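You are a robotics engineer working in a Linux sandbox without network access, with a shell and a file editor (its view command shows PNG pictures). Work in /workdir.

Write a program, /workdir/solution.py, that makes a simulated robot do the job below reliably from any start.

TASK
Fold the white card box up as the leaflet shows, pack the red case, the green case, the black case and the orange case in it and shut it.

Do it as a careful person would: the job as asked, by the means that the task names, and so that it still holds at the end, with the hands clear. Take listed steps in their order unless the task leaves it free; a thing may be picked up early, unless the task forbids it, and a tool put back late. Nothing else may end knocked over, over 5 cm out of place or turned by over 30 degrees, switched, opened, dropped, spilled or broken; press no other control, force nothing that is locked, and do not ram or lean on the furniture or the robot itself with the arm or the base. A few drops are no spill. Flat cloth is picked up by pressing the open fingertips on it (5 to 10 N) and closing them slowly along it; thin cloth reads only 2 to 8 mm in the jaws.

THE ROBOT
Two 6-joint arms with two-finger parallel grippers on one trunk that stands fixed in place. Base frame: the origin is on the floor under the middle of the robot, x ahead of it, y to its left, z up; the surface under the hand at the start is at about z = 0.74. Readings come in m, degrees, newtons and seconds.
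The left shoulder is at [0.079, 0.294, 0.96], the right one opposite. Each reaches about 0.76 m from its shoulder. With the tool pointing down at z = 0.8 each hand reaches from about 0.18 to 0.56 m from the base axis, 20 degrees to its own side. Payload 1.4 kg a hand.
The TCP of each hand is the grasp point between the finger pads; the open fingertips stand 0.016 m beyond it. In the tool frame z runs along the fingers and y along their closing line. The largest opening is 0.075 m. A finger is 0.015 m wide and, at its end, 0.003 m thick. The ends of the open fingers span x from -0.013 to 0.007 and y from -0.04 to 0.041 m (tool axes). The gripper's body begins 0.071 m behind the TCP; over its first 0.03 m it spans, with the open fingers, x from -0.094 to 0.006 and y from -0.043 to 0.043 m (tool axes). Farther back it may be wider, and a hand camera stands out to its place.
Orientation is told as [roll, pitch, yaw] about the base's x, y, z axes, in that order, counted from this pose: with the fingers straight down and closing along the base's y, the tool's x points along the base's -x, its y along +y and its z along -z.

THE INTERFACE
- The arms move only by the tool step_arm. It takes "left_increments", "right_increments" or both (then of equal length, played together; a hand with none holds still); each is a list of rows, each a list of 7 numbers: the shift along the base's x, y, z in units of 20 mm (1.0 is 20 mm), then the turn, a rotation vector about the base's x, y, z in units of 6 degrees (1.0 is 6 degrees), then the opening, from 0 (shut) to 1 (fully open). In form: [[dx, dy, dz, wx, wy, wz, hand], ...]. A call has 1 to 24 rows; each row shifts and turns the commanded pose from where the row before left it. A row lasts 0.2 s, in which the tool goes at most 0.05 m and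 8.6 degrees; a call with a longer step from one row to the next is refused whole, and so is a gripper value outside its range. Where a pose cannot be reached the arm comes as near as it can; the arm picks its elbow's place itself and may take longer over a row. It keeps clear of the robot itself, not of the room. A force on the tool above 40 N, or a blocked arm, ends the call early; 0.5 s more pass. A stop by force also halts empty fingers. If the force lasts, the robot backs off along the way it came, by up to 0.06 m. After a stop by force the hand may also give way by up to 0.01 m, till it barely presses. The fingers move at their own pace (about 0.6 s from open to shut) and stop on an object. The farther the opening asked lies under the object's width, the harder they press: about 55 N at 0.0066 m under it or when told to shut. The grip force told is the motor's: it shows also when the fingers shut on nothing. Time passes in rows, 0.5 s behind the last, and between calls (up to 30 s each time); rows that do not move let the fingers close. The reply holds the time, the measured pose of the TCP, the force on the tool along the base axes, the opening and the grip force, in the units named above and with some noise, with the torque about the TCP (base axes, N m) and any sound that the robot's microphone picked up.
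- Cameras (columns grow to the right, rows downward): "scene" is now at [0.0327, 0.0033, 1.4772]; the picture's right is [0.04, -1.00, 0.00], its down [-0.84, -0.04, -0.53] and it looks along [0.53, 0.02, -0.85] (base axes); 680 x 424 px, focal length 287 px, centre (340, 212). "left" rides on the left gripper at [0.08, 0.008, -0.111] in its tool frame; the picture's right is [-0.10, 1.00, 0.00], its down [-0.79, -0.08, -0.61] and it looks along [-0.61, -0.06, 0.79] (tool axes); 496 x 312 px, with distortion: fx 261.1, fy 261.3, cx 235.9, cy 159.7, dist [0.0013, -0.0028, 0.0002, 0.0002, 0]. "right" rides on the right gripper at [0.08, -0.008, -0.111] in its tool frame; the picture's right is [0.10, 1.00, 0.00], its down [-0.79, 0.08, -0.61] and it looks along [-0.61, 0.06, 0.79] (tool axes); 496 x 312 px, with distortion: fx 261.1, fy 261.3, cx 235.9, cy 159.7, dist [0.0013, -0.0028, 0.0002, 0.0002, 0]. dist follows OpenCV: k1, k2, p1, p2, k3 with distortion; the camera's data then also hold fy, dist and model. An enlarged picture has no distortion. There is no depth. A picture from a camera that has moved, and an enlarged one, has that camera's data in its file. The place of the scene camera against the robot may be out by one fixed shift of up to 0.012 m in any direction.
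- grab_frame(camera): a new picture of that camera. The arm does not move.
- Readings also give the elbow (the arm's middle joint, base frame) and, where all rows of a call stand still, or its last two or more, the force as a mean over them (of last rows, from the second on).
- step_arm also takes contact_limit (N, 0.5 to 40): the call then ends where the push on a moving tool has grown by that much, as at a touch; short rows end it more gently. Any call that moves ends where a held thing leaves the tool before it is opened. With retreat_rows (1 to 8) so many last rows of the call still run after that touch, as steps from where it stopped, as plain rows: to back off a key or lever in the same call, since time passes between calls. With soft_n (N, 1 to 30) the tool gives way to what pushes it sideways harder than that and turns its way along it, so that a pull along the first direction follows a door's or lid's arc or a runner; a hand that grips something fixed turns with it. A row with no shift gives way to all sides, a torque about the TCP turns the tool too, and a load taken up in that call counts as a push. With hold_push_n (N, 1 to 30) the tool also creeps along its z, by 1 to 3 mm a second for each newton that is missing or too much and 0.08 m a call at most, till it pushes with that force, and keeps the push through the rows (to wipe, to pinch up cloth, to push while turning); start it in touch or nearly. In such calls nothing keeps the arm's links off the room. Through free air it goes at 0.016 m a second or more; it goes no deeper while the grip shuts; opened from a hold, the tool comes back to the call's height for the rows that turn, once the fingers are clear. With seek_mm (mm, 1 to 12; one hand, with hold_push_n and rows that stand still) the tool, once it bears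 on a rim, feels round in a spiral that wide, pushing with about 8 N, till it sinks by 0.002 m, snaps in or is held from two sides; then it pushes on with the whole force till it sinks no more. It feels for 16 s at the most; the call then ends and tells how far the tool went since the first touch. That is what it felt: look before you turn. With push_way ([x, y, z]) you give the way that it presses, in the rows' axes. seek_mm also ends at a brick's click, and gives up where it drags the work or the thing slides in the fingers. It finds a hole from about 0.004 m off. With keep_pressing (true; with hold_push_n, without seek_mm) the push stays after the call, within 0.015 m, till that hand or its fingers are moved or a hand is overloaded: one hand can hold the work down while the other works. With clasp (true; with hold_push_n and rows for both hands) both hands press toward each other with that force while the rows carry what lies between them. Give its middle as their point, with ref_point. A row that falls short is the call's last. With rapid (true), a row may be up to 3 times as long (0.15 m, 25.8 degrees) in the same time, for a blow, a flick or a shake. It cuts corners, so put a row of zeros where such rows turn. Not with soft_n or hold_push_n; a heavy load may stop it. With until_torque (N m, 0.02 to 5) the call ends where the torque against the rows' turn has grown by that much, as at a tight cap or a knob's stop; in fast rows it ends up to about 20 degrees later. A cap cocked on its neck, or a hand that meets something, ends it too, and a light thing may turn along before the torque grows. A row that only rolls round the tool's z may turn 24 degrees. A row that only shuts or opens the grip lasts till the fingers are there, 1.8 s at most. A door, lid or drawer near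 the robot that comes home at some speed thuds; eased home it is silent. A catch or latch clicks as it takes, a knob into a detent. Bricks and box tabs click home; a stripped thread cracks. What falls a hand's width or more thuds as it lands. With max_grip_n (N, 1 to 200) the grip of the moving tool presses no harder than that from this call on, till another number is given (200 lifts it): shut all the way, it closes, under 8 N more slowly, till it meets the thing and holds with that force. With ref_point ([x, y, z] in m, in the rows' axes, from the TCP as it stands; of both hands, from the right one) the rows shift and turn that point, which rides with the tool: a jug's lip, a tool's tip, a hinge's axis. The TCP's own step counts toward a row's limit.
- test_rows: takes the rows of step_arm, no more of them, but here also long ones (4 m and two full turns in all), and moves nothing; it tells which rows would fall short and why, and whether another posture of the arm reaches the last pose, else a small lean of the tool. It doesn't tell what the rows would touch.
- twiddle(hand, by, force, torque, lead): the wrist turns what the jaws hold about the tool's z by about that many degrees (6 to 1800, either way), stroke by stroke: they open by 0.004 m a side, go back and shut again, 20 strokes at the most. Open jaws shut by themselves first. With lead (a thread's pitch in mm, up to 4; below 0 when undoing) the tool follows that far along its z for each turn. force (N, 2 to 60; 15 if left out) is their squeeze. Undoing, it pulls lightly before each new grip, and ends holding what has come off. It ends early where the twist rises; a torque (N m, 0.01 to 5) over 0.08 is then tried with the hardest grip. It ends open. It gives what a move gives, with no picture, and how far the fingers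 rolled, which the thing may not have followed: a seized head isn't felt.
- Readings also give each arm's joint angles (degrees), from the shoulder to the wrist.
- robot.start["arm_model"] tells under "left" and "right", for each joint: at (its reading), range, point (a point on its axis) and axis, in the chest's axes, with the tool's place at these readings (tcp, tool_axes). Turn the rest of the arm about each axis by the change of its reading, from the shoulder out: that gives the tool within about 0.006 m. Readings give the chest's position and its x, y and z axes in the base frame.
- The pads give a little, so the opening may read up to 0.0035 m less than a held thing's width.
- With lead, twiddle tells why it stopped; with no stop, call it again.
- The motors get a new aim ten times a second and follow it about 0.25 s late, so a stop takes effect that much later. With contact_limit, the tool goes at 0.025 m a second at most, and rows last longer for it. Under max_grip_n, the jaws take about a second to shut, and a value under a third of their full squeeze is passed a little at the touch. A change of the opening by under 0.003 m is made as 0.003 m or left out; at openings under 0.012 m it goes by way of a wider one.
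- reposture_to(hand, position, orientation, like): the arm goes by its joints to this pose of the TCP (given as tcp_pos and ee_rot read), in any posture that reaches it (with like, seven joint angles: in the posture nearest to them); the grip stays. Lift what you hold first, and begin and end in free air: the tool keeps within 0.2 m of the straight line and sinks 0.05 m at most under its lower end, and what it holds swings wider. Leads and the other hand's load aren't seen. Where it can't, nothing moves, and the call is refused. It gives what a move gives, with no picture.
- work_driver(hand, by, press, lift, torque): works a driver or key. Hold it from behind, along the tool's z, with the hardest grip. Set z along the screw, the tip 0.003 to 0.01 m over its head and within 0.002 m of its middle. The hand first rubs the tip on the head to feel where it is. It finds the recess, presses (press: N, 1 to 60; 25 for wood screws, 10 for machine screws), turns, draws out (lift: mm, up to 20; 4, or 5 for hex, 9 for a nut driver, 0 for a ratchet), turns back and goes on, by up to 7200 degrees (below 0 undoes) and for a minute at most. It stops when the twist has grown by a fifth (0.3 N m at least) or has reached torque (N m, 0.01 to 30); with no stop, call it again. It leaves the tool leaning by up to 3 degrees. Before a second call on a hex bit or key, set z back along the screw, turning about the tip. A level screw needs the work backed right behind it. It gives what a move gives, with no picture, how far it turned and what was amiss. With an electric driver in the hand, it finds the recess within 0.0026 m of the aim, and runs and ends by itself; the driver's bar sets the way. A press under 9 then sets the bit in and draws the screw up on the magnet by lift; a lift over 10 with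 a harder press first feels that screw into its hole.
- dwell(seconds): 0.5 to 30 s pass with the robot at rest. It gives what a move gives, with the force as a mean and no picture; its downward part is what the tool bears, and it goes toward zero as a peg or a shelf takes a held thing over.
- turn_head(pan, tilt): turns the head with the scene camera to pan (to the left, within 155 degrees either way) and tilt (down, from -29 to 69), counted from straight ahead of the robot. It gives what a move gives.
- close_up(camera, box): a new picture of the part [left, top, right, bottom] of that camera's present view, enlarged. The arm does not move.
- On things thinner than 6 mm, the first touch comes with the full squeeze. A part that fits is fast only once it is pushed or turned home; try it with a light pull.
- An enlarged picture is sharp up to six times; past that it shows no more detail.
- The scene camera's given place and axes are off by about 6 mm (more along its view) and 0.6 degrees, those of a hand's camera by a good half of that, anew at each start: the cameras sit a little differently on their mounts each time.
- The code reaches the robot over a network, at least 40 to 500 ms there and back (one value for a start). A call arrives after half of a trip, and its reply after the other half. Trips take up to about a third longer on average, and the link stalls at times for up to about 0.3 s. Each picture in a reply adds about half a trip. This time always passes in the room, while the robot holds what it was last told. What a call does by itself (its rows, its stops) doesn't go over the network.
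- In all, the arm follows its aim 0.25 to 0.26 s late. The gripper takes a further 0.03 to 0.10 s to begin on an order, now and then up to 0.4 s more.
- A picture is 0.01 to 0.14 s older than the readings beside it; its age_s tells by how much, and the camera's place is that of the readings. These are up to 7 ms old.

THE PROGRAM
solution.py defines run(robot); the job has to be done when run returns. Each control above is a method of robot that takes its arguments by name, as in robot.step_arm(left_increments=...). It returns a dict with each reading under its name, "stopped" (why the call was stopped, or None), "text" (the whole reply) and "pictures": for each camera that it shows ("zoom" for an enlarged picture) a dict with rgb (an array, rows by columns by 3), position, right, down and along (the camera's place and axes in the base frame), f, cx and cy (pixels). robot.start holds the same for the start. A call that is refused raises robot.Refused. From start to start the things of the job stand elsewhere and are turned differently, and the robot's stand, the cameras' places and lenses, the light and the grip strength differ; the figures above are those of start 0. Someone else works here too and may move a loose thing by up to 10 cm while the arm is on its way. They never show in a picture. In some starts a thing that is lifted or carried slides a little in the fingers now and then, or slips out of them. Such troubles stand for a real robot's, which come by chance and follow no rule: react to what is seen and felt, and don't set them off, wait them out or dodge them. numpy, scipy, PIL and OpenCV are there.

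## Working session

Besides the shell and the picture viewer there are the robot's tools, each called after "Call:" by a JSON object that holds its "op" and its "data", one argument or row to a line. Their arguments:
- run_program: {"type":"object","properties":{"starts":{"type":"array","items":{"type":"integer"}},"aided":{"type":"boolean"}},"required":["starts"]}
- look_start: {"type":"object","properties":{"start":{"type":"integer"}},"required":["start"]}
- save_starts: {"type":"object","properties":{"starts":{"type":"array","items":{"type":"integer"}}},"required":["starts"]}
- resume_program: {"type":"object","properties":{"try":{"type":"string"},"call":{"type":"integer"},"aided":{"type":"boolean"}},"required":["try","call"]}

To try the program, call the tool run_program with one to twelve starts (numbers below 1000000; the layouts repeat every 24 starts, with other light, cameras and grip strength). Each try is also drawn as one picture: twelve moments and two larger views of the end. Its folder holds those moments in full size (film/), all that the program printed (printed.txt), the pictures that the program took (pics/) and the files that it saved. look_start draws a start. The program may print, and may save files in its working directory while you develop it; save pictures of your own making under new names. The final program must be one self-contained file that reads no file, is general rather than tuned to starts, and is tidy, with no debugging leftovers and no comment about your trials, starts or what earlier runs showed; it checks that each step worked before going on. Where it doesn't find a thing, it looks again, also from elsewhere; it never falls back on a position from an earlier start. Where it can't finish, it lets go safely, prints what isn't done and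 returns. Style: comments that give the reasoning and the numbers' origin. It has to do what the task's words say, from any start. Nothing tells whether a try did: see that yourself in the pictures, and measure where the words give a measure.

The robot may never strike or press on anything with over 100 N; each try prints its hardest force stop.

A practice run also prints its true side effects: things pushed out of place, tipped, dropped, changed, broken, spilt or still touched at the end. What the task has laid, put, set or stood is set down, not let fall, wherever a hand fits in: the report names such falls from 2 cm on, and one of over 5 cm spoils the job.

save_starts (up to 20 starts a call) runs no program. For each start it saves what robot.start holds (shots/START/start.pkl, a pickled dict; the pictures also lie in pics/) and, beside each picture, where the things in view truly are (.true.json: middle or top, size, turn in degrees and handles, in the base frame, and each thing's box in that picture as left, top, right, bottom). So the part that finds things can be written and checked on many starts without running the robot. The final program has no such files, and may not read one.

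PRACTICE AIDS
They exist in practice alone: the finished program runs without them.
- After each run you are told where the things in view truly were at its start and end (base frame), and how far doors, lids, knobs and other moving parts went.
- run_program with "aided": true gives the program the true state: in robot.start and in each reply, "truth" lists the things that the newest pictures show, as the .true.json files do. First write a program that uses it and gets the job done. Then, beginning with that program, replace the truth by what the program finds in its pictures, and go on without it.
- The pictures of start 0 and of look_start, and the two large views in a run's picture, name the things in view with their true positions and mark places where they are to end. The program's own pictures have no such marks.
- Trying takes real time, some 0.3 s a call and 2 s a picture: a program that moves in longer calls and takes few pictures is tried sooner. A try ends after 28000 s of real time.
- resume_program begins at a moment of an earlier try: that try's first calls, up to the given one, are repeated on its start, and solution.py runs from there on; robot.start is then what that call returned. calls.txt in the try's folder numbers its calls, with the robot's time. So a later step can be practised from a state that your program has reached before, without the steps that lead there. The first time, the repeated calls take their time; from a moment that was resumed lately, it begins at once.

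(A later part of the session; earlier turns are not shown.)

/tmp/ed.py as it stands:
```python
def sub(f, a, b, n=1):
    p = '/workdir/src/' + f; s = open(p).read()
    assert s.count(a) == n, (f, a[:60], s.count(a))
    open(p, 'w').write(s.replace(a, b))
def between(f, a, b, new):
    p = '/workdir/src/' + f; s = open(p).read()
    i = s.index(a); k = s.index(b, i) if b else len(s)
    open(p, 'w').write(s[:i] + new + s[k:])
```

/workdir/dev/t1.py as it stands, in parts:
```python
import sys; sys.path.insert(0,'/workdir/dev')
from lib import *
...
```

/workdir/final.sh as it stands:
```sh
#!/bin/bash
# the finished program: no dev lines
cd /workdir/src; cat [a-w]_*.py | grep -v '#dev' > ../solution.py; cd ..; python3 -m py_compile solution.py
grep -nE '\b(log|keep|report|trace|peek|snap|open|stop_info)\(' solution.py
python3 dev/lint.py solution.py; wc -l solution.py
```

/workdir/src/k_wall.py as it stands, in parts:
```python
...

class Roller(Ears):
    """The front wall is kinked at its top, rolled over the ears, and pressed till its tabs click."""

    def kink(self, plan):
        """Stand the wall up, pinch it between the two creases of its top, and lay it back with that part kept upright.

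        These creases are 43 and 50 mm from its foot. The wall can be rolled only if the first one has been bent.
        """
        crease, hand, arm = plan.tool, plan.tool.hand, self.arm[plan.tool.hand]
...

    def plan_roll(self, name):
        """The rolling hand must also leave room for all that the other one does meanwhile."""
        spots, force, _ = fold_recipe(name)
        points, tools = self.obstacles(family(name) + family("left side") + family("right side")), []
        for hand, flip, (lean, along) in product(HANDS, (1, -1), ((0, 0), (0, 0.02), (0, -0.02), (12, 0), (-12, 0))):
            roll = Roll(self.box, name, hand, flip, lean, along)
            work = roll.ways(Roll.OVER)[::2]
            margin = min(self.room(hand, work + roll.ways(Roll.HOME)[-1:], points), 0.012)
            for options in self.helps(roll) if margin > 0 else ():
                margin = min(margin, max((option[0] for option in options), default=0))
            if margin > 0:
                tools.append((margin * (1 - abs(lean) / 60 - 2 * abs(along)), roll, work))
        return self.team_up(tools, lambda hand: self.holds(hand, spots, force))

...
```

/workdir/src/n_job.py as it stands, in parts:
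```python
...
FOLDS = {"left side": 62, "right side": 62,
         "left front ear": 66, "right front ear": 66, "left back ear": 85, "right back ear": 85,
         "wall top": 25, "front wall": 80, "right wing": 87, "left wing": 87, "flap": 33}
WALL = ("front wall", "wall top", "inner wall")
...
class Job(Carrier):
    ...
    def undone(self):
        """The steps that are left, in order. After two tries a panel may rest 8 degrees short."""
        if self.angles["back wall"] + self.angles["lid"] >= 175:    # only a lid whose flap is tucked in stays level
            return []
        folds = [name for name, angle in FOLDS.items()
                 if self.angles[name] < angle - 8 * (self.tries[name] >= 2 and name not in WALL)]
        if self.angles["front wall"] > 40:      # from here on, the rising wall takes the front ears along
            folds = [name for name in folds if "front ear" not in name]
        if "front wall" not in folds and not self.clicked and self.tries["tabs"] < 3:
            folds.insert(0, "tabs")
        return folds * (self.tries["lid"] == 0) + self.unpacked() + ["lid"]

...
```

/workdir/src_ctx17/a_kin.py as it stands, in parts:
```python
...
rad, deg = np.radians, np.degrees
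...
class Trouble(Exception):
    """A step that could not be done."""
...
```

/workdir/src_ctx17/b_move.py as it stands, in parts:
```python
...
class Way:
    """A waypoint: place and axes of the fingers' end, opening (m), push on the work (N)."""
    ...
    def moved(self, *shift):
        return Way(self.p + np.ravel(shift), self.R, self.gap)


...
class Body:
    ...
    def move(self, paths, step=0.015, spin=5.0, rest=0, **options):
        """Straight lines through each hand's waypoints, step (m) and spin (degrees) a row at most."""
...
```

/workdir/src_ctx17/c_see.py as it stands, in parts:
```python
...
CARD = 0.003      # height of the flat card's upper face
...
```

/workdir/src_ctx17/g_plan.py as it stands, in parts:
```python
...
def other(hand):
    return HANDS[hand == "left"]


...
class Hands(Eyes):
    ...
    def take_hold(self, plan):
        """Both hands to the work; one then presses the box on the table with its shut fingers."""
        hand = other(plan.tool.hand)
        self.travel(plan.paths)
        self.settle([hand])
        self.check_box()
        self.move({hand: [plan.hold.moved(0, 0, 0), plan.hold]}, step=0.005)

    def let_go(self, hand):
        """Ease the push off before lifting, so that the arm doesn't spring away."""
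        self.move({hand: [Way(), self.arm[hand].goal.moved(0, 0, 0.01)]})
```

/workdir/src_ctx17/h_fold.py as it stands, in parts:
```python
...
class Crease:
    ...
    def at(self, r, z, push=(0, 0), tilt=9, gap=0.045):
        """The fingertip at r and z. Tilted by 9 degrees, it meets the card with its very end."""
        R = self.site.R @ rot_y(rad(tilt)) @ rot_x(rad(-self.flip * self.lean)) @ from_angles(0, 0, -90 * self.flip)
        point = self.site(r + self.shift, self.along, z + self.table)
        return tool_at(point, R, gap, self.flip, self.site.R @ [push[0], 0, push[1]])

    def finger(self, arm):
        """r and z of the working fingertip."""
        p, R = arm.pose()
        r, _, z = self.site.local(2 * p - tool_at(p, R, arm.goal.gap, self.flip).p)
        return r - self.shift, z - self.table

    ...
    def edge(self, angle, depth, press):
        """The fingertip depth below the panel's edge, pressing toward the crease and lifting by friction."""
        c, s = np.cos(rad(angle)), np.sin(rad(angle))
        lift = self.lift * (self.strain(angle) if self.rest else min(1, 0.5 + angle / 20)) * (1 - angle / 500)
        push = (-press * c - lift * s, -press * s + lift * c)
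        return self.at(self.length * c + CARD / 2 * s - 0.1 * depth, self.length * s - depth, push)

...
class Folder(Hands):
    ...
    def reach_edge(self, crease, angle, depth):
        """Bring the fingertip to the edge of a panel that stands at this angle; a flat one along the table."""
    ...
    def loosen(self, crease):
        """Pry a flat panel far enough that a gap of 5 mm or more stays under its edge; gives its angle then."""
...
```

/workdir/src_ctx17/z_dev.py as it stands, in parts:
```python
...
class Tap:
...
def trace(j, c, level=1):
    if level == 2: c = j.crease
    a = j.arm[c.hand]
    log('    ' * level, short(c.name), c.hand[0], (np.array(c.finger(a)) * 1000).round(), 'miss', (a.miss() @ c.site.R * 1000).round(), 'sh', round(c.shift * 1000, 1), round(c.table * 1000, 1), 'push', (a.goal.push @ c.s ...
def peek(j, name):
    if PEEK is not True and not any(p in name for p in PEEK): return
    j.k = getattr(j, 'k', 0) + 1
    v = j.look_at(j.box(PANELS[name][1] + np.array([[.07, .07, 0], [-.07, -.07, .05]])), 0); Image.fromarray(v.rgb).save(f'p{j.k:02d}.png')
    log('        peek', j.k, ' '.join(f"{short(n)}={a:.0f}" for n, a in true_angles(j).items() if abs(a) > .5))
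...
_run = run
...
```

```bash
cd /workdir && awk '/peek 3 /,/right wing/' runs/147_start1007/log.txt | sed 's/lbe=[0-9]* //g; s/rbe=[0-9]*//g; s/sh 0.0 [0-9.]*//' | tr -s ' ' | head -42 | cut -c1-60
```

```text
 peek 3 fw=69 wt=10 iw=7 ls=68 lfe=80 rs=65 rfe=79 
 fw r [19. 52.] miss [ 7. 0. -3.] push [0. 0.] gap 2.3
 peek 4 fw=68 wt=8 iw=6 ls=67 lfe=79 rs=64 rfe=78 
 fw r [47. 12.] miss [ 1. -0. 4.] push [ 0. -2.] gap 2.3
 peek 5 fw=5 wt=14 iw=87 ls=67 lfe=76 rs=64 rfe=73 
 fw r [ 8. 56.] miss [ 3. -2. 2.] push [-4. 0.] gap 2.3
 peek 6 fw=81 wt=1 ls=66 lfe=85 rs=64 rfe=85 
 fw r [ 3. 55.] miss [-5. -2. 8.] push [-4. 0.] gap 7.0
 fw r [ 1. 55.] miss [-6. -2. 8.] push [-4. -0.5] gap 6.8
 fw r [ 1. 53.] miss [-7. -1. 6.] push [-4. -1.] gap 6.8
 fw r [ 1. 53.] miss [-7. -1. 5.] push [-4. -1.5] gap 6.8
 fw r [ 0. 52.] miss [-7. -1. 4.] push [-4. -2.] gap 6.8
 fw r [ 0. 50.] miss [-7. -1. 2.] push [-4. -2.5] gap 6.8
 fw r [ 0. 49.] miss [-7. -1. 2.] push [-4. -3.] gap 6.8
 fw r [ 0. 49.] miss [-7. -1. 2.] push [-4. -3.5] gap 6.8
 fw r [ 1. 46.] miss [-7. -1. -1.] push [-4. -4.] gap 6.8
 fw r [-1. 46.] miss [-6. -1. -2.] push [-4. -4.] gap 2.3
 peek 7 fw=91 wt=-4 iw=-8 ls=66 lfe=92 rs=64 rfe=92 
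 fw r [41. 13.] miss [-4. 1. 5.] push [ 0. -2.] gap 2.3
 peek 8 fw=12 wt=84 iw=11 ls=66 lfe=76 rs=64 rfe=73 
 s15 (0.3821, 0.0206, 89.4) [ 1.1 -0.4 0.4] [0.2 0. ] fw=31 
P14 call 428 t 634 cpu 5: ['front wall'] 0
 plan 0.029 right {'flip': -1, 'lean': 0}
 check 0.25
 fw r [13. 39.] miss [-3. 1. -0.] push [-1.5 -6. ] gap 42.5
 peek 9 fw=94 wt=51 iw=23 ls=72 lfe=124 rs=71 rfe=125 
 fw r [10. 37.] miss [-6. 4. -2.] push [-1.5 -6. ] gap 42.5
 peek 10 fw=89 wt=54 iw=31 ls=76 lfe=119 rs=87 rfe=90 
 fw r [-0. 41.] miss [-1. 4. -1.] push [-2. -6.] gap 32.2
 peek 11 fw=91 wt=57 iw=31 ls=81 lfe=124 rs=86 rfe=94 
 fw r [ 1. 44.] miss [-1. 3. 42.] push [ 0. -4.] gap 31.9
 peek 12 fw=92 wt=62 iw=33 ls=87 lfe=130 rs=86 rfe=111 
 fw r [ 7. 34.] miss [-6. 2. -6.] push [-2. -5.] gap 40.7
 peek 13 fw=81 wt=62 iw=37 ls=83 lfe=88 rs=83 rfe=88 
 fw r [-1. 37.] miss [-2. 2. -6.] push [-2. -6.] gap 33.8
 peek 14 fw=85 wt=60 iw=44 ls=84 lfe=92 rs=84 rfe=92 
 fw r [1. 3.] miss [-1. 3. 0.] push [ 0. -4.] gap 32.9
 peek 15 fw=88 wt=82 iw=65 ls=88 lfe=89 rs=88 rfe=89 
 fw r [-8. 4.] miss [-4. 4. 1.] push [ 0. -2.] gap 8.3
 peek 16 fw=90 wt=70 iw=110 bw=-1 ls=88 lfe=90 rs=88 rfe=90 
 press 10.0 [-71. 63. 51.] False
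 peek 17 fw=90 wt=70 iw=110 bw=-1 ls=88 lfe=90 rs=88 rfe=90 
```

```bash
cd /workdir && python3 - <<'EOF'
import sys; sys.path.insert(0,'/workdir/dev')
from ed import *
between('k_wall.py', 'class Roller(Ears):', '    def plan_roll', '''def pinching(crease, wall, tilt, gap=0.0, push=(0, 0), reach=0.046):
    """The fingers either side of the front wall as it stands at an angle, with their end at reach from its foot."""
    return crease.at(reach * np.cos(rad(wall)) + gap / 2, reach * np.sin(rad(wall)) + CARD / 2, push, tilt, gap)


class Roller(Ears):
    """The front wall is kinked at its top, rolled over the ears, and pressed till its tabs click."""

    def kink(self, plan):
        """Stand the wall up, pinch it between the two creases of its top, and lay it back with that part kept upright.

        These creases are 43 and 50 mm from its foot. The wall can be rolled only once the first has been bent.
        """
        crease, hand, arm = plan.tool, plan.tool.hand, self.arm[plan.tool.hand]
        held = partial(pinching, crease)
        self.take_hold(plan)
        start = self.loosen(crease)
        depth = min(crease.length * np.sin(rad(start)), 0.016)
        self.reach_edge(crease, start, depth)
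        self.move({hand: [crease.edge(angle, max(depth, deeper), crease.lift * np.interp(angle, [10, 60], [1.8, 0.3]))
                          for angle, deeper in zip(np.linspace(start, 78, 6), np.linspace(depth, 0.012, 6))]}, step=0.004)
        self.trace(crease); self.peek('front wall')  #dev
        # On their way down the fingers stop about 2 mm short of their aim.
        self.move({hand: 2 * [held(78, 9, 0.02, (-1, 0), 0.0445)] + [held(78, 9, reach=0.0445)]},
                  step=0.006, max_grip_n=30, rest=3)
        self.trace(crease); self.peek('front wall')  #dev
        if arm.gap < CARD / 3:
            raise Trouble("the fingers missed the front wall")
        if np.hypot(*crease.finger(arm)) > 0.05:
            self.pinch_deeper(crease)
        self.lay_back(crease)
        if crease.finger(arm)[0] > 0.0455:
            # So far out, it is the second crease that has bent. Standing the wall up from here takes 5 N.
            self.move({hand: [held(30, -5, 0, (-3, 3), 0.052), held(70, 9, 0, (-5, 1), 0.052)]}, step=0.004, spin=3.0)
            self.pinch_deeper(crease)
            self.lay_back(crease)
        self.move({hand: [held(20, -10), held(33, 0)]}, step=0.004, spin=3.0)
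        self.move({hand: held(33, 0, 0.03)}, rest=2)
        self.move({hand: arm.goal.moved(0, 0, 0.06)})
        self.let_go(other(hand))

    def pinch_deeper(self, crease):
        """Loosened on the upright wall, the fingers slide down 3 to 4 mm for each newton beyond their friction."""
        hand, arm = crease.hand, self.arm[crease.hand]
        self.move({hand: pinching(crease, 85, 9, 0, (-4, 0), np.hypot(*crease.finger(arm)) - CARD / 2)}, step=0.004, rest=2)
        for press in np.arange(0, 10, 0.5):
            self.move({hand: pinching(crease, 85, 9, 0.007, (-4, -press))}, step=0.004, rest=1)
            self.trace(crease)  #dev
            if np.hypot(*crease.finger(arm)) < 0.048:
                break
        self.move({hand: Way(gap=0.0, push=arm.goal.push)}, max_grip_n=200, rest=3)
        self.trace(crease); self.peek('front wall')  #dev

    def lay_back(self, crease):
        """Lay the pinched wall nearly flat. A fingertip right on the crease hinders that, and more press is needed."""
        hand, held = crease.hand, partial(pinching, crease)
        self.move({hand: [held(55, -5), held(30, -12), held(8, -17, 0, (0, -2))]}, step=0.004, spin=3.0, rest=1)
        self.trace(crease); self.peek('front wall')  #dev
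        for press in (5, 8, 11):
            if crease.finger(self.arm[hand])[1] > 0.019:
                self.move({hand: held(8, -17, 0, (0, -press))}, rest=2)
                self.trace(crease); self.peek('front wall')  #dev

''')
EOF
grep -n "^import\|^from" src/a_kin.py; cat > src/x2.py <<'EOF'
PEEK = ('front wall', 'back wall')
def run(robot):
    global STOP
    STOP = lambda j, steps: steps[0] == 'right wing' or j.tries[steps[0]] > 3
    try: _run(Tap(robot))
    except Stop: pass
EOF
```

```text
15:import re
16:from collections import Counter, namedtuple
17:from contextlib import suppress
18:from copy import copy
19:from functools import lru_cache
20:from itertools import product
22:import cv2
23:import numpy as np
24:from scipy import ndimage as ndi
25:from scipy.optimize import least_squares
26:from scipy.spatial import KDTree
27:from scipy.spatial.transform import Rotation
```

```bash
cd /workdir && python3 - <<'EOF'
import sys; sys.path.insert(0,'/workdir/dev')
from ed import *
sub('a_kin.py', 'from functools import lru_cache', 'from functools import lru_cache, partial')
between('n_job.py', '        folds = [name for name, angle in FOLDS.items()', '        if self.angles["front wall"] > 40', '''        # The wall top's two creases are so close that only their sum is seen well.
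        angles = {**self.angles, "wall top": self.angles["wall top"] + self.angles["inner wall"]}
        folds = [name for name, angle in FOLDS.items()
                 if angles[name] < angle - 8 * (self.tries[name] >= 2 and name not in WALL)]
''')
EOF
./mk.sh x2
```

```text
(no output)
```

Call:
{"op": "run_program", "data": {
  "starts": [1007,2,15,49,57],
  "aided": true
}}

```text
start 1007: the program ran to its end; ended at 748 s after 470 calls; force stops 0; side effects: none; picture: runs/148_start1007/film.png
truly, at the start (base frame, m): white card box middle [0.459, 0.054, 0.741], turned -66.0 degrees; red case middle [0.325, 0.235, 0.749], turned 25.0 degrees; white card box inside top [0.461, 0.055, 0.743], turned -66.0 degrees; green case middle [0.41, 0.276, 0.749], turned 50.0 degrees; black case middle [0.325, -0.134, 0.749], turned -124.0 degrees; orange case middle [0.648, -0.16, 0.749], turned -38.0 degrees; white card box left front ear middle [0.337, 0.118, 0.741], turned to -0.0 degrees (shut 90.0, open 0.0); pressure plate middle [0.325, -0.45, 0.744], turned -90.0 degrees; stout brass core middle [0.34, -0.34, 0.751], turned -90.0 degrees; white card box left side middle [0.415, 0.153, 0.741], turned to 0.0 degrees (shut 90.0, open 0.0); thumb nut middle [0.34, -0.565, 0.747], turned -90.0 degrees; white card box wall top middle [0.36, 0.01, 0.741], turned to -0.0 degrees (shut 90.0, open 0.0); white card box front wall middle [0.383, 0.02, 0.741], turned to -0.0 degrees (shut 90.0, open 0.0); white card box inner wall middle [0.338, 0.0, 0.741], turned to 0.0 degrees (shut 90.0, open 0.0); slim brass core middle [0.34, -0.28, 0.751], turned -90.0 degrees; mould clamp middle [0.46, -0.45, 0.776], turned -90.0 degrees
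truly, at the end (base frame, m): white card box middle [0.387, 0.029, 0.742], turned 0.0 degrees; red case middle [0.323, 0.387, 0.749], turned 45.0 degrees; white card box inside top [0.387, 0.031, 0.743], turned 0.0 degrees; green case middle [0.414, 0.388, 0.749], turned 45.0 degrees; black case middle [0.314, -0.222, 0.749], turned -135.0 degrees; orange case middle [0.648, -0.16, 0.749], turned -38.0 degrees; pressure plate middle [0.325, -0.45, 0.744], turned -90.0 degrees; stout brass core middle [0.34, -0.34, 0.751], turned -90.0 degrees; slim brass core middle [0.34, -0.28, 0.751], turned -90.0 degrees; thumb nut middle [0.34, -0.565, 0.747], turned -90.0 degrees; yellow mould half middle [0.43, -0.31, 0.748], turned -90.0 degrees; white card box lid flap middle [0.389, 0.264, 0.742], turned to 0.0 degrees (shut 90.0, open 0.0); mould clamp middle [0.46, -0.45, 0.776], turned -90.0 degrees; white card box left lid wing middle [0.291, 0.194, 0.742], turned to 0.1 degrees (shut 90.0, open 0.0); thumb nut middle [0.34, -0.63, 0.747], turned -90.0 degrees; white card box lid middle [0.388, 0.19, 0.742], turned to 0.1 degrees (shut 90.0, open 0.0)
truly, parts that move: white card box left front ear turns from 90 (shut) to 0 (open) degrees: -0 at the start, -0 to 140.7 on the way, 89.5 at the end; white card box left side turns from 90 (shut) to 0 (open) degrees: 0 at the start, 0 to 133.2 on the way, 88.6 at the end; white card box wall top turns from 90 (shut) to 0 (open) degrees: -0 at the start, -0 to 98.3 on the way, 80.6 at the end; white card box front wall turns from 90 (shut) to 0 (open) degrees: -0 at the start, -0.1 to 91 on the way, 89.4 at the end; white card box inner wall turns from 90 (shut) to 0 (open) degrees: 0 at the start, 0 to 108.1 on the way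, 98.3 at the end; white card box back wall turns from 90 (shut) to 0 (open) degrees: -0 at the start, -1 to 0.4 on the way, -0.1 at the end; white card box left back ear turns from 90 (shut) to 0 (open) degrees: 0 at the start, 0 to 172 on the way, 89.6 at the end; white card box right side turns from 90 (shut) to 0 (open) degrees: 0 at the start, 0 to 132.1 on the way, 88.6 at the end

start 2: the program ran to its end; ended at 679 s after 450 calls; force stops 0; side effects: none; picture: runs/148_start2/film.png
truly, at the start (base frame, m): white card box middle [0.483, -0.074, 0.741], turned 39.0 degrees; red case middle [0.587, 0.096, 0.749], turned -85.0 degrees; white card box inside top [0.482, -0.073, 0.743], turned 39.0 degrees; green case middle [0.735, 0.075, 0.749], turned 168.0 degrees; black case middle [0.44, -0.269, 0.749], turned 146.0 degrees; orange case middle [0.333, -0.302, 0.749], turned -1.0 degrees; white card box left front ear middle [0.453, -0.208, 0.741], turned to -0.0 degrees (shut 90.0, open 0.0); slim brass core middle [0.39, -0.38, 0.751], turned -90.0 degrees; white card box left side middle [0.399, -0.142, 0.741], turned to 0.0 degrees (shut 90.0, open 0.0); stout brass core middle [0.39, -0.44, 0.751], turned -90.0 degrees; yellow mould half middle [0.48, -0.41, 0.748], turned -90.0 degrees; white card box left back ear middle [0.347, -0.077, 0.741], turned to 0.0 degrees (shut 90.0, open 0.0); white card box front wall middle [0.535, -0.139, 0.741], turned to -0.0 degrees (shut 90.0, open 0.0); white card box wall top middle [0.551, -0.158, 0.741], turned to -0.0 degrees (shut 90.0, open 0.0); white card box inner wall middle [0.566, -0.177, 0.741], turned to 0.0 degrees (shut 90.0, open 0.0); bush block middle [0.57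, -0.41, 0.75], turned -90.0 degrees
truly, at the end (base frame, m): white card box middle [0.422, 0.03, 0.742], turned 1.0 degrees; red case middle [0.502, 0.387, 0.749], turned 135.0 degrees; white card box inside top [0.422, 0.031, 0.743], turned 1.0 degrees; green case middle [0.735, 0.075, 0.749], turned 168.0 degrees; black case middle [0.44, -0.269, 0.749], turned 146.0 degrees; orange case middle [0.333, -0.302, 0.749], turned -1.0 degrees; slim brass core middle [0.39, -0.38, 0.751], turned -90.0 degrees; stout brass core middle [0.39, -0.44, 0.751], turned -90.0 degrees; pressure plate middle [0.375, -0.55, 0.744], turned -90.0 degrees; white card box lid flap middle [0.418, 0.265, 0.742], turned to 0.0 degrees (shut 90.0, open 0.0); yellow mould half middle [0.48, -0.41, 0.748], turned -90.0 degrees; white card box left lid wing middle [0.322, 0.192, 0.742], turned to 0.0 degrees (shut 90.0, open 0.0); white card box lid middle [0.419, 0.191, 0.742], turned to 0.0 degrees (shut 90.0, open 0.0); mould clamp middle [0.51, -0.55, 0.776], turned -90.0 degrees; brass sprue bush middle [0.57, -0.41, 0.762], turned -90.0 degrees; thumb nut middle [0.39, -0.665, 0.747], turned -90.0 degrees
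truly, parts that move: white card box left front ear turns from 90 (shut) to 0 (open) degrees: -0 at the start, -0 to 154.4 on the way, 89.5 at the end; white card box left side turns from 90 (shut) to 0 (open) degrees: 0 at the start, 0 to 129.4 on the way, 88.6 at the end; white card box left back ear turns from 90 (shut) to 0 (open) degrees: 0 at the start, 0 to 172 on the way, 87.6 at the end; white card box front wall turns from 90 (shut) to 0 (open) degrees: -0 at the start, -0 to 90.4 on the way, 89.4 at the end; white card box wall top turns from 90 (shut) to 0 (open) degrees: -0 at the start, -0.1 to 97.8 on the way, 80.7 at the end; white card box inner wall turns from 90 (shut) to 0 (open) degrees: 0 at the start, 0 to 109.1 on the way, 98.2 at the end; white card box lid flap turns from 90 (shut) to 0 (open) degrees: 0 at the start, 0 to 0 on the way, 0 at the end; white card box right lid wing turns from 90 (shut) to 0 (open) degrees: 0 at the start, 0 to 0.5 on the way, 0.5 at the end

start 15: the program ran to its end; ended at 839 s after 440 calls; force stops 0; side effects: none; picture: runs/148_start15/film.png
truly, at the start (base frame, m): white card box middle [0.45, 0.127, 0.741], turned -101.0 degrees; red case middle [0.357, 0.331, 0.749], turned -26.0 degrees; white card box inside top [0.452, 0.127, 0.743], turned -101.0 degrees; green case middle [0.627, 0.314, 0.749], turned 124.0 degrees; black case middle [0.319, -0.034, 0.749], turned 34.0 degrees; orange case middle [0.668, -0.112, 0.749], turned -118.0 degrees; white card box left front ear middle [0.387, 0.249, 0.741], turned to -0.0 degrees (shut 90.0, open 0.0); white card box right front ear middle [0.346, 0.037, 0.741], turned to -0.0 degrees (shut 90.0, open 0.0); white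 card box inner wall middle [0.32, 0.152, 0.741], turned to 0.0 degrees (shut 90.0, open 0.0); white card box wall top middle [0.344, 0.147, 0.741], turned to -0.0 degrees (shut 90.0, open 0.0); white card box front wall middle [0.368, 0.143, 0.741], turned to -0.0 degrees (shut 90.0, open 0.0); white card box left side middle [0.47, 0.233, 0.741], turned to 0.0 degrees (shut 90.0, open 0.0); white card box right side middle [0.43, 0.021, 0.741], turned to 0.0 degrees (shut 90.0, open 0.0); slim brass core middle [0.39, -0.23, 0.751], turned -90.0 degrees; white card box right back ear middle [0.511, 0.005, 0.741], turned to 0.0 degrees (shut 90.0, open 0.0); stout brass core middle [0.39, -0.29, 0.751], turned -90.0 degrees
truly, at the end (base frame, m): white card box middle [0.434, 0.024, 0.742], turned 1.0 degrees; red case middle [0.357, 0.331, 0.749], turned -26.0 degrees; white card box inside top [0.434, 0.025, 0.743], turned 1.0 degrees; green case middle [0.627, 0.314, 0.749], turned 124.0 degrees; black case middle [0.32, -0.237, 0.749], turned 45.0 degrees; orange case middle [0.668, -0.112, 0.749], turned -118.0 degrees; pressure plate middle [0.375, -0.4, 0.744], turned -90.0 degrees; stout brass core middle [0.39, -0.29, 0.751], turned -90.0 degrees; thumb nut middle [0.39, -0.515, 0.747], turned -90.0 degrees; slim brass core middle [0.39, -0.23, 0.751], turned -90.0 degrees; thumb nut middle [0.39, -0.58, 0.747], turned -90.0 degrees; white card box lid flap middle [0.431, 0.258, 0.742], turned to 0.0 degrees (shut 90.0, open 0.0); white card box left lid wing middle [0.334, 0.186, 0.742], turned to 0.1 degrees (shut 90.0, open 0.0); mould clamp middle [0.51, -0.4, 0.776], turned -90.0 degrees; yellow mould half middle [0.48, -0.26, 0.748], turned -90.0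 degrees; pink mould half middle [0.48, -0.545, 0.748], turned -90.0 degrees
truly, parts that move: white card box left front ear turns from 90 (shut) to 0 (open) degrees: -0 at the start, -0.4 to 135 on the way, 89.5 at the end; white card box right front ear turns from 90 (shut) to 0 (open) degrees: -0 at the start, -0.1 to 141.9 on the way, 89.5 at the end; white card box inner wall turns from 90 (shut) to 0 (open) degrees: 0 at the start, 0 to 108.5 on the way, 96.8 at the end; white card box wall top turns from 90 (shut) to 0 (open) degrees: -0 at the start, -0 to 96 on the way, 82.1 at the end; white card box front wall turns from 90 (shut) to 0 (open) degrees: -0 at the start, -0 to 89.9 on the way, 89.4 at the end; white card box left side turns from 90 (shut) to 0 (open) degrees: 0 at the start, 0 to 134.4 on the way, 88.7 at the end; white card box right side turns from 90 (shut) to 0 (open) degrees: 0 at the start, 0 to 134.2 on the way, 88.7 at the end; white card box right back ear turns from 90 (shut) to 0 (open) degrees: 0 at the start, -0.1 to 172 on the way, 90.5 at the end

start 49: the program ran to its end; ended at 701 s after 483 calls; force stops 0; side effects: none; picture: runs/148_start49/film.png
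truly, at the start (base frame, m): white card box middle [0.43, 0.041, 0.741], turned -80.0 degrees; red case middle [0.338, 0.214, 0.749], turned 14.0 degrees; white card box inside top [0.432, 0.041, 0.743], turned -80.0 degrees; green case middle [0.409, 0.305, 0.749], turned -96.0 degrees; black case middle [0.335, -0.193, 0.749], turned -61.0 degrees; orange case middle [0.5, -0.164, 0.749], turned 130.0 degrees; white card box left front ear middle [0.327, 0.132, 0.741], turned to -0.0 degrees (shut 90.0, open 0.0); white card box left side middle [0.411, 0.147, 0.741], turned to 0.0 degrees (shut 90.0, open 0.0); white card box left back ear middle [0.492, 0.162, 0.741], turned to 0.0 degrees (shut 90.0, open 0.0); white card box front wall middle [0.348, 0.026, 0.741], turned to -0.0 degrees (shut 90.0, open 0.0); white card box wall top middle [0.324, 0.021, 0.741], turned to -0.0 degrees (shut 90.0, open 0.0); white card box inner wall middle [0.3, 0.017, 0.741], turned to 0.0 degrees (shut 90.0, open 0.0); white card box right front ear middle [0.366, -0.081, 0.741], turned to -0.0 degrees (shut 90.0, open 0.0); white card box back wall middle [0.512, 0.056, 0.741], turned to -0.0 degrees (shut 90.0, open 0.0); white card box left lid wing middle [0.574, 0.167, 0.741], turned to 0.0 degrees (shut 90.0, open 0.0); white card box right side middle [0.45, -0.066, 0.741], turned to 0.0 degrees (shut 90.0, open 0.0)
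truly, at the end (base frame, m): white card box middle [0.428, 0.016, 0.742], turned -1.0 degrees; red case middle [0.345, 0.387, 0.749], turned 0.0 degrees; white card box inside top [0.428, 0.017, 0.743], turned -1.0 degrees; green case middle [0.433, 0.388, 0.749], turned -90.0 degrees; black case middle [0.335, -0.193, 0.749], turned -61.0 degrees; orange case middle [0.433, -0.226, 0.749], turned 89.0 degrees; pressure plate middle [0.375, -0.45, 0.744], turned -90.0 degrees; stout brass core middle [0.39, -0.34, 0.751], turned -90.0 degrees; slim brass core middle [0.39, -0.28, 0.751], turned -90.0 degrees; thumb nut middle [0.39, -0.565, 0.747], turned -90.0 degrees; white card box lid flap middle [0.433, 0.25, 0.742], turned to -0.0 degrees (shut 90.0, open 0.0); yellow mould half middle [0.48, -0.31, 0.748], turned -90.0 degrees; white card box left lid wing middle [0.334, 0.181, 0.742], turned to 0.0 degrees (shut 90.0, open 0.0); mould clamp middle [0.51, -0.45, 0.776], turned -90.0 degrees; thumb nut middle [0.39, -0.63, 0.747], turned -90.0 degrees; white card box lid middle [0.431, 0.177, 0.742], turned to 0.0 degrees (shut 90.0, open 0.0)
truly, parts that move: white card box left front ear turns from 90 (shut) to 0 (open) degrees: -0 at the start, -0 to 135.1 on the way, 89.5 at the end; white card box left side turns from 90 (shut) to 0 (open) degrees: 0 at the start, 0 to 133.8 on the way, 88.7 at the end; white card box left back ear turns from 90 (shut) to 0 (open) degrees: 0 at the start, 0 to 172 on the way, 89.3 at the end; white card box front wall turns from 90 (shut) to 0 (open) degrees: -0 at the start, -0 to 90.8 on the way, 89.4 at the end; white card box wall top turns from 90 (shut) to 0 (open) degrees: -0 at the start, -0 to 98 on the way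, 80.6 at the end; white card box inner wall turns from 90 (shut) to 0 (open) degrees: 0 at the start, 0 to 108.5 on the way, 98.3 at the end; white card box right front ear turns from 90 (shut) to 0 (open) degrees: -0 at the start, -0.2 to 136.1 on the way, 89.5 at the end; white card box back wall turns from 90 (shut) to 0 (open) degrees: -0 at the start, -0.2 to 0.5 on the way, -0 at the end

start 57: the program ran to its end; ended at 773 s after 423 calls; force stops 0; side effects: none; picture: runs/148_start57/film.png
truly, at the start (base frame, m): white card box middle [0.511, 0.047, 0.741], turned -67.0 degrees; red case middle [0.41, 0.266, 0.749], turned 153.0 degrees; white card box inside top [0.512, 0.048, 0.743], turned -67.0 degrees; green case middle [0.547, 0.305, 0.749], turned 119.0 degrees; black case middle [0.414, -0.133, 0.749], turned -78.0 degrees; orange case middle [0.642, -0.159, 0.749], turned -65.0 degrees; pressure plate middle [0.425, -0.45, 0.744], turned -90.0 degrees; thumb nut middle [0.44, -0.565, 0.747], turned -90.0 degrees; stout brass core middle [0.44, -0.34, 0.751], turned -90.0 degrees; thumb nut middle [0.44, -0.63, 0.747], turned -90.0 degrees; pink mould half middle [0.53, -0.595, 0.748], turned -90.0 degrees; mould clamp middle [0.56, -0.45, 0.776], turned -90.0 degrees; slim brass core middle [0.44, -0.28, 0.751], turned -90.0 degrees; yellow mould half middle [0.53, -0.31, 0.748], turned -90.0 degrees; bush block middle [0.62, -0.31, 0.75], turned -90.0 degrees
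truly, at the end (base frame, m): white card box middle [0.42, 0.026, 0.741], turned -1.0 degrees; red case middle [0.413, 0.387, 0.749], turned 134.0 degrees; white card box inside top [0.42, 0.027, 0.743], turned -1.0 degrees; green case middle [0.547, 0.305, 0.749], turned 119.0 degrees; black case middle [0.392, -0.24, 0.749], turned -89.0 degrees; orange case middle [0.642, -0.159, 0.749], turned -65.0 degrees; pressure plate middle [0.425, -0.45, 0.744], turned -90.0 degrees; stout brass core middle [0.44, -0.34, 0.751], turned -90.0 degrees; slim brass core middle [0.44, -0.28, 0.751], turned -90.0 degrees; white card box lid flap middle [0.422, 0.26, 0.742], turned to 0.0 degrees (shut 90.0, open 0.0); white card box left lid wing middle [0.324, 0.191, 0.742], turned to 0.0 degrees (shut 90.0, open 0.0); thumb nut middle [0.44, -0.565, 0.747], turned -90.0 degrees; white card box lid middle [0.421, 0.187, 0.741], turned to -0.0 degrees (shut 90.0, open 0.0); yellow mould half middle [0.53, -0.31, 0.748], turned -90.0 degrees; thumb nut middle [0.44, -0.63, 0.747], turned -90.0 degrees; mould clamp middle [0.56, -0.45, 0.776], turned -90.0 degrees
truly, parts that move: white card box left front ear turns from 90 (shut) to 0 (open) degrees: -0 at the start, -0.1 to 138.4 on the way, 89.5 at the end; white card box left side turns from 90 (shut) to 0 (open) degrees: 0 at the start, 0 to 131.7 on the way, 88.7 at the end; white card box front wall turns from 90 (shut) to 0 (open) degrees: -0 at the start, -0 to 92.6 on the way, 89.4 at the end; white card box left back ear turns from 90 (shut) to 0 (open) degrees: 0 at the start, -0.1 to 172 on the way, 90.6 at the end; white card box back wall turns from 90 (shut) to 0 (open) degrees: -0 at the start, -0.5 to 0.7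 on the way, 0 at the end; white card box wall top turns from 90 (shut) to 0 (open) degrees: -0 at the start, -0 to 97.7 on the way, 81.9 at the end; white card box inner wall turns from 90 (shut) to 0 (open) degrees: 0 at the start, 0 to 108.9 on the way, 97 at the end; white card box right side turns from 90 (shut) to 0 (open) degrees: 0 at the start, 0 to 134.6 on the way, 88.6 at the end
```

```bash
cd /workdir && for f in runs/148_*/log.txt; do echo $f; awk '/peek 3 /,/front wall.\] 0/' $f | sed 's/ ls=.*//g; s/sh 0.0 [-0-9.]*//' | tr -s ' ' | sed 1d | tr '\n' '|' | cut -c1-600; echo; done
```

```text
runs/148_start1007/log.txt
 fw r [16. 45.] miss [6. 0. 0.] push [0. 0.] gap 2.3| peek 4 fw=69 wt=7 iw=6| fw r [41. 15.] miss [-4. 1. 7.] push [ 0. -2.] gap 2.5| peek 5 fw=12 wt=81 iw=13| s14 (0.3867, 0.0186, 89.4) [ 0.7 -0.4 0.4] [0.2 0. ] fw=31 wt=38 iw=1|P13 call 395 t 604 cpu 32: ['front wall'] 0|

runs/148_start15/log.txt
 fw r [17. 44.] miss [ 8. -0. -1.] push [0. 0.] gap 2.6| peek 4 fw=66 wt=10 iw=6| fw r [41. 15.] miss [-5. -1. 7.] push [ 0. -2.] gap 2.6| peek 5 fw=13 wt=85 iw=7| s12 (0.4206, 0.0184, 89.5) [ 0.6 2.4 -0.5] [0.24 0. ] fw=28 wt=42 iw=3|P11 call 355 t 653 cpu 28: ['front wall'] 0|

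runs/148_start2/log.txt
 fw r [15. 43.] miss [ 6. 2. -2.] push [0. 0.] gap 2.7| peek 4 fw=63 wt=14 iw=5| fw r [38. 14.] miss [-7. 2. 6.] push [ 0. -2.] gap 2.7| peek 5 fw=12 wt=88 iw=6| s12 (0.4236, 0.0257, 90.8) [ 2.6 -0.3 -0.2] [0.2 0. ] fw=28 wt=43 iw=3|P11 call 361 t 526 cpu 28: ['front wall'] 0|

runs/148_start49/log.txt
 fw r [18. 45.] miss [8. 1. 0.] push [0. 0.] gap 2.5| peek 4 fw=67 wt=9 iw=6| fw r [41. 16.] miss [-4. 0. 8.] push [ 0. -2.] gap 2.5| peek 5 fw=13 wt=84 iw=8| s14 (0.4244, 0.0149, 88.8) [ 0.4 0.9 -0.2] [0.21 0. ] fw=31 wt=38 iw=4|P13 call 409 t 564 cpu 34: ['front wall'] 0|

runs/148_start57/log.txt
 fw r [17. 43.] miss [ 8. -0. -2.] push [0. 0.] gap 2.4| peek 4 fw=65 wt=14 iw=4| fw r [39. 18.] miss [-7. -1. 10.] push [ 0. -2.] gap 2.6| peek 5 fw=19 wt=81 iw=5| s13 (0.4210, 0.0214, 89.3) [0. 0.4 0.3] [0.21 0.07] fw=36 wt=23 iw=13/1|P12 call 368 t 646 cpu 35: ['front wall'] 0|
```

```bash
cd /workdir && rm -rf src_ctx17 && cp -r src src_ctx17 && ./final.sh; tail -12 solution.py; grep -nE '#dev|\blog\(|truth|pickle|Tap|FIRST|CHECK' solution.py
```

```text
unused globals ['facets']
unused attributes []
unknown self attributes ['CELL', 'REACH', 'RISE', 'SPAN', 'TILT']
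long lines 0
2543 solution.py


def run(robot):
    job = Job(robot)
    try:
        job.work()
        print("The box is folded, packed and shut.")
    except (Trouble, robot.Refused) as trouble:
        print(f"Giving up: {trouble}. Not done: {', '.join(job.undone())}.")
        job.recover()
        with suppress(Trouble):
            job.park()
```

Call:
{"op": "run_program", "data": {
  "starts": [1012,1013,1014,1015,1016,1017,1018,1019,1020,1021,1022,1023]
}}

```text
start 1012: the program ran to its end; ended at 1400 s after 737 calls; force stops 0; side effects: none; picture: runs/149_start1012/film.png
truly, at the start (base frame, m): white card box middle [0.44, -0.077, 0.741], turned -63.0 degrees; red case middle [0.349, 0.073, 0.749], turned -159.0 degrees; white card box inside top [0.442, -0.077, 0.743], turned -63.0 degrees; green case middle [0.417, 0.125, 0.749], turned 104.0 degrees; black case middle [0.444, -0.27, 0.749], turned 17.0 degrees; white card box inner wall middle [0.322, -0.138, 0.741], turned to 0.0 degrees (shut 90.0, open 0.0); white card box wall top middle [0.344, -0.127, 0.741], turned to -0.0 degrees (shut 90.0, open 0.0); white card box front wall middle [0.366, -0.115, 0.741], turned to -0.0 degrees (shut 90.0, open 0.0); white card box right front ear middle [0.414, -0.212, 0.741], turned to -0.0 degrees (shut 90.0, open 0.0); white card box left front ear middle [0.315, -0.02, 0.741], turned to -0.0 degrees (shut 90.0, open 0.0); white card box right side middle [0.49, -0.174, 0.741], turned to 0.0 degrees (shut 90.0, open 0.0); slim brass core middle [0.39, -0.38, 0.751], turned -90.0 degrees; white card box left side middle [0.391, 0.019, 0.741], turned to 0.0 degrees (shut 90.0, open 0.0); white card box back wall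 middle [0.515, -0.04, 0.741], turned to -0.0 degrees (shut 90.0, open 0.0); stout brass core middle [0.39, -0.44, 0.751], turned -90.0 degrees; white card box right back ear middle [0.563, -0.136, 0.741], turned to 0.0 degrees (shut 90.0, open 0.0)
truly, at the end (base frame, m): white card box middle [0.421, 0.02, 0.741], turned -2.0 degrees; red case middle [0.393, 0.048, 0.752], turned 178.0 degrees; white card box inside top [0.421, 0.022, 0.743], turned -2.0 degrees; green case middle [0.453, 0.046, 0.752], turned 88.0 degrees; slim brass core middle [0.39, -0.38, 0.751], turned -90.0 degrees; stout brass core middle [0.39, -0.44, 0.751], turned -90.0 degrees; pressure plate middle [0.375, -0.55, 0.744], turned -90.0 degrees; yellow mould half middle [0.48, -0.41, 0.748], turned -90.0 degrees; mould clamp middle [0.51, -0.55, 0.776], turned -90.0 degrees; brass sprue bush middle [0.57, -0.41, 0.762], turned -90.0 degrees; thumb nut middle [0.39, -0.665, 0.747], turned -90.0 degrees; bush block middle [0.57, -0.41, 0.75], turned -90.0 degrees; white card box left back ear middle [0.361, 0.081, 0.763], turned to 89.3 degrees (shut 90.0, open 0.0); white card box back wall middle [0.423, 0.083, 0.763], turned to 87.3 degrees (shut 90.0, open 0.0); thumb nut middle [0.39, -0.73, 0.747], turned -90.0 degrees; pink mould half middle [0.48, -0.695, 0.748], turned -90.0 degrees
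truly, parts that move: white card box inner wall turns from 90 (shut) to 0 (open) degrees: 0 at the start, 0 to 108.8 on the way, 85.2 at the end; white card box wall top turns from 90 (shut) to 0 (open) degrees: -0 at the start, -0 to 97.9 on the way, 93.8 at the end; white card box front wall turns from 90 (shut) to 0 (open) degrees: -0 at the start, -0 to 90.6 on the way, 89.3 at the end; white card box right front ear turns from 90 (shut) to 0 (open) degrees: -0 at the start, -0.3 to 141.1 on the way, 89.5 at the end; white card box left front ear turns from 90 (shut) to 0 (open) degrees: -0 at the start, -0.6 to 139.7 on the way, 89.5 at the end; white card box right side turns from 90 (shut) to 0 (open) degrees: 0 at the start, 0 to 134.3 on the way, 89.7 at the end; white card box left side turns from 90 (shut) to 0 (open) degrees: 0 at the start, 0 to 134.5 on the way, 89.7 at the end; white card box back wall turns from 90 (shut) to 0 (open) degrees: -0 at the start, -0.6 to 90.6 on the way, 87.3 at the end
The box is folded, packed and shut.

start 1013: the program ran to its end; ended at 1271 s after 772 calls; force stops 0; side effects: none; picture: runs/149_start1013/film.png
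truly, at the start (base frame, m): white card box middle [0.405, 0.007, 0.741], turned -101.0 degrees; red case middle [0.381, 0.198, 0.749], turned -165.0 degrees; white card box inside top [0.407, 0.006, 0.743], turned -101.0 degrees; black case middle [0.454, -0.258, 0.749], turned -124.0 degrees; orange case middle [0.418, -0.162, 0.749], turned 21.0 degrees; white card box left front ear middle [0.341, 0.128, 0.741], turned to -0.0 degrees (shut 90.0, open 0.0); white card box wall top middle [0.299, 0.026, 0.741], turned to -0.0 degrees (shut 90.0, open 0.0); white card box inner wall middle [0.275, 0.031, 0.741], turned to 0.0 degrees (shut 90.0, open 0.0); white card box front wall middle [0.323, 0.022, 0.741], turned to -0.0 degrees (shut 90.0, open 0.0); pressure plate middle [0.325, -0.5, 0.744], turned -90.0 degrees; white card box left side middle [0.425, 0.113, 0.741], turned to 0.0 degrees (shut 90.0, open 0.0); stout brass core middle [0.34, -0.39, 0.751], turned -90.0 degrees; slim brass core middle [0.34, -0.33, 0.751], turned -90.0 degrees; thumb nut middle [0.34, -0.615, 0.747], turned -90.0 degrees; white card box left back ear middle [0.506, 0.098, 0.741], turned to 0.0 degrees (shut 90.0, open 0.0); white card box right front ear middle [0.302, -0.084, 0.741], turned to -0.0 degrees (shut 90.0, open 0.0)
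truly, at the end (base frame, m): white card box middle [0.382, 0.013, 0.741], turned -4.0 degrees; red case middle [0.355, 0.045, 0.752], turned 175.0 degrees; white card box inside top [0.382, 0.015, 0.743], turned -4.0 degrees; green case middle [0.412, 0.041, 0.752], turned 176.0 degrees; stout brass core middle [0.34, -0.39, 0.751], turned -90.0 degrees; slim brass core middle [0.34, -0.33, 0.751], turned -90.0 degrees; pressure plate middle [0.325, -0.5, 0.744], turned -90.0 degrees; yellow mould half middle [0.43, -0.36, 0.748], turned -90.0 degrees; mould clamp middle [0.46, -0.5, 0.776], turned -90.0 degrees; thumb nut middle [0.34, -0.615, 0.747], turned -90.0 degrees; brass sprue bush middle [0.52, -0.36, 0.762], turned -90.0 degrees; bush block middle [0.52, -0.36, 0.75], turned -90.0 degrees; thumb nut middle [0.34, -0.68, 0.747], turned -90.0 degrees; pink mould half middle [0.43, -0.645, 0.748], turned -90.0 degrees; white card box left back ear middle [0.325, 0.076, 0.763], turned to 89.3 degrees (shut 90.0, open 0.0); white card box back wall middle [0.387, 0.075, 0.763], turned to 87.3 degrees (shut 90.0, open 0.0)
truly, parts that move: white card box left front ear turns from 90 (shut) to 0 (open) degrees: -0 at the start, -0 to 143.9 on the way, 89.5 at the end; white card box wall top turns from 90 (shut) to 0 (open) degrees: -0 at the start, -0 to 96.3 on the way, 93.8 at the end; white card box inner wall turns from 90 (shut) to 0 (open) degrees: 0 at the start, 0 to 109.3 on the way, 85.4 at the end; white card box front wall turns from 90 (shut) to 0 (open) degrees: -0 at the start, -0 to 90.6 on the way, 89.3 at the end; white card box left side turns from 90 (shut) to 0 (open) degrees: 0 at the start, 0 to 129.4 on the way, 89.7 at the end;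 white card box left back ear turns from 90 (shut) to 0 (open) degrees: 0 at the start, 0 to 172 on the way, 89.3 at the end; white card box right front ear turns from 90 (shut) to 0 (open) degrees: -0 at the start, -0 to 141.5 on the way, 89.5 at the end; white card box back wall turns from 90 (shut) to 0 (open) degrees: -0 at the start, -0.8 to 90.6 on the way, 87.3 at the end
Trying again: the finger slipped off the left wing
The box is folded, packed and shut.

start 1014: the program ran to its end; ended at 1428 s after 755 calls; force stops 0; side effects: none; picture: runs/149_start1014/film.png
truly, at the start (base frame, m): white card box middle [0.385, 0.009, 0.741], turned -116.0 degrees; red case middle [0.24, 0.2, 0.749], turned -63.0 degrees; white card box inside top [0.387, 0.009, 0.743], turned -116.0 degrees; green case middle [0.502, 0.263, 0.749], turned 145.0 degrees; black case middle [0.341, -0.274, 0.749], turned 121.0 degrees; orange case middle [0.313, -0.19, 0.749], turned 151.0 degrees; white card box left front ear middle [0.355, 0.144, 0.741], turned to -0.0 degrees (shut 90.0, open 0.0); white card box left side middle [0.432, 0.107, 0.741], turned to 0.0 degrees (shut 90.0, open 0.0); white card box wall top middle [0.288, 0.056, 0.741], turned to -0.0 degrees (shut 90.0, open 0.0); white card box inner wall middle [0.266, 0.067, 0.741], turned to 0.0 degrees (shut 90.0, open 0.0); white card box right side middle [0.339, -0.088, 0.741], turned to 0.0 degrees (shut 90.0, open 0.0); white card box front wall middle [0.31, 0.045, 0.741], turned to -0.0 degrees (shut 90.0, open 0.0); white card box right front ear middle [0.262, -0.051, 0.741], turned to -0.0 degrees (shut 90.0, open 0.0); white card box right back ear middle [0.413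, -0.123, 0.741], turned to 0.0 degrees (shut 90.0, open 0.0); white card box left back ear middle [0.507, 0.071, 0.741], turned to 0.0 degrees (shut 90.0, open 0.0); white card box back wall middle [0.461, -0.026, 0.741], turned to -0.0 degrees (shut 90.0, open 0.0)
truly, at the end (base frame, m): white card box middle [0.365, 0.016, 0.741], turned -1.0 degrees; red case middle [0.334, 0.044, 0.752], turned -91.0 degrees; white card box inside top [0.366, 0.017, 0.743], turned -1.0 degrees; green case middle [0.394, 0.043, 0.752], turned 89.0 degrees; stout brass core middle [0.29, -0.39, 0.751], turned -90.0 degrees; slim brass core middle [0.29, -0.33, 0.751], turned -90.0 degrees; pressure plate middle [0.275, -0.5, 0.744], turned -90.0 degrees; yellow mould half middle [0.38, -0.36, 0.748], turned -90.0 degrees; mould clamp middle [0.41, -0.5, 0.776], turned -90.0 degrees; brass sprue bush middle [0.47, -0.36, 0.762], turned -90.0 degrees; bush block middle [0.47, -0.36, 0.75], turned -90.0 degrees; thumb nut middle [0.29, -0.615, 0.747], turned -90.0 degrees; pink mould half middle [0.38, -0.645, 0.748], turned -90.0 degrees; thumb nut middle [0.29, -0.68, 0.747], turned -90.0 degrees; white card box left back ear middle [0.304, 0.075, 0.763], turned to 89.4 degrees (shut 90.0, open 0.0); white card box back wall middle [0.366, 0.078, 0.763], turned to 87.3 degrees (shut 90.0, open 0.0)
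truly, parts that move: white card box left front ear turns from 90 (shut) to 0 (open) degrees: -0 at the start, -0 to 139.7 on the way, 89.5 at the end; white card box left side turns from 90 (shut) to 0 (open) degrees: 0 at the start, 0 to 133.3 on the way, 89.7 at the end; white card box wall top turns from 90 (shut) to 0 (open) degrees: -0 at the start, -0 to 94.4 on the way, 93.4 at the end; white card box inner wall turns from 90 (shut) to 0 (open) degrees: 0 at the start, 0 to 109.2 on the way, 85.7 at the end; white card box right side turns from 90 (shut) to 0 (open) degrees: 0 at the start, 0 to 134.3 on the way, 89.4 at the end; white card box front wall turns from 90 (shut) to 0 (open) degrees: -0 at the start, -0.1 to 90.6 on the way, 89.3 at the end; white card box right front ear turns from 90 (shut) to 0 (open) degrees: -0 at the start, -0.3 to 136.6 on the way, 89.5 at the end; white card box right back ear turns from 90 (shut) to 0 (open) degrees: 0 at the start, -0.2 to 172 on the way, 89.4 at the end
The box is folded, packed and shut.

start 1015: the program ran to its end; ended at 1257 s after 737 calls; force stops 0; side effects: none; picture: runs/149_start1015/film.png
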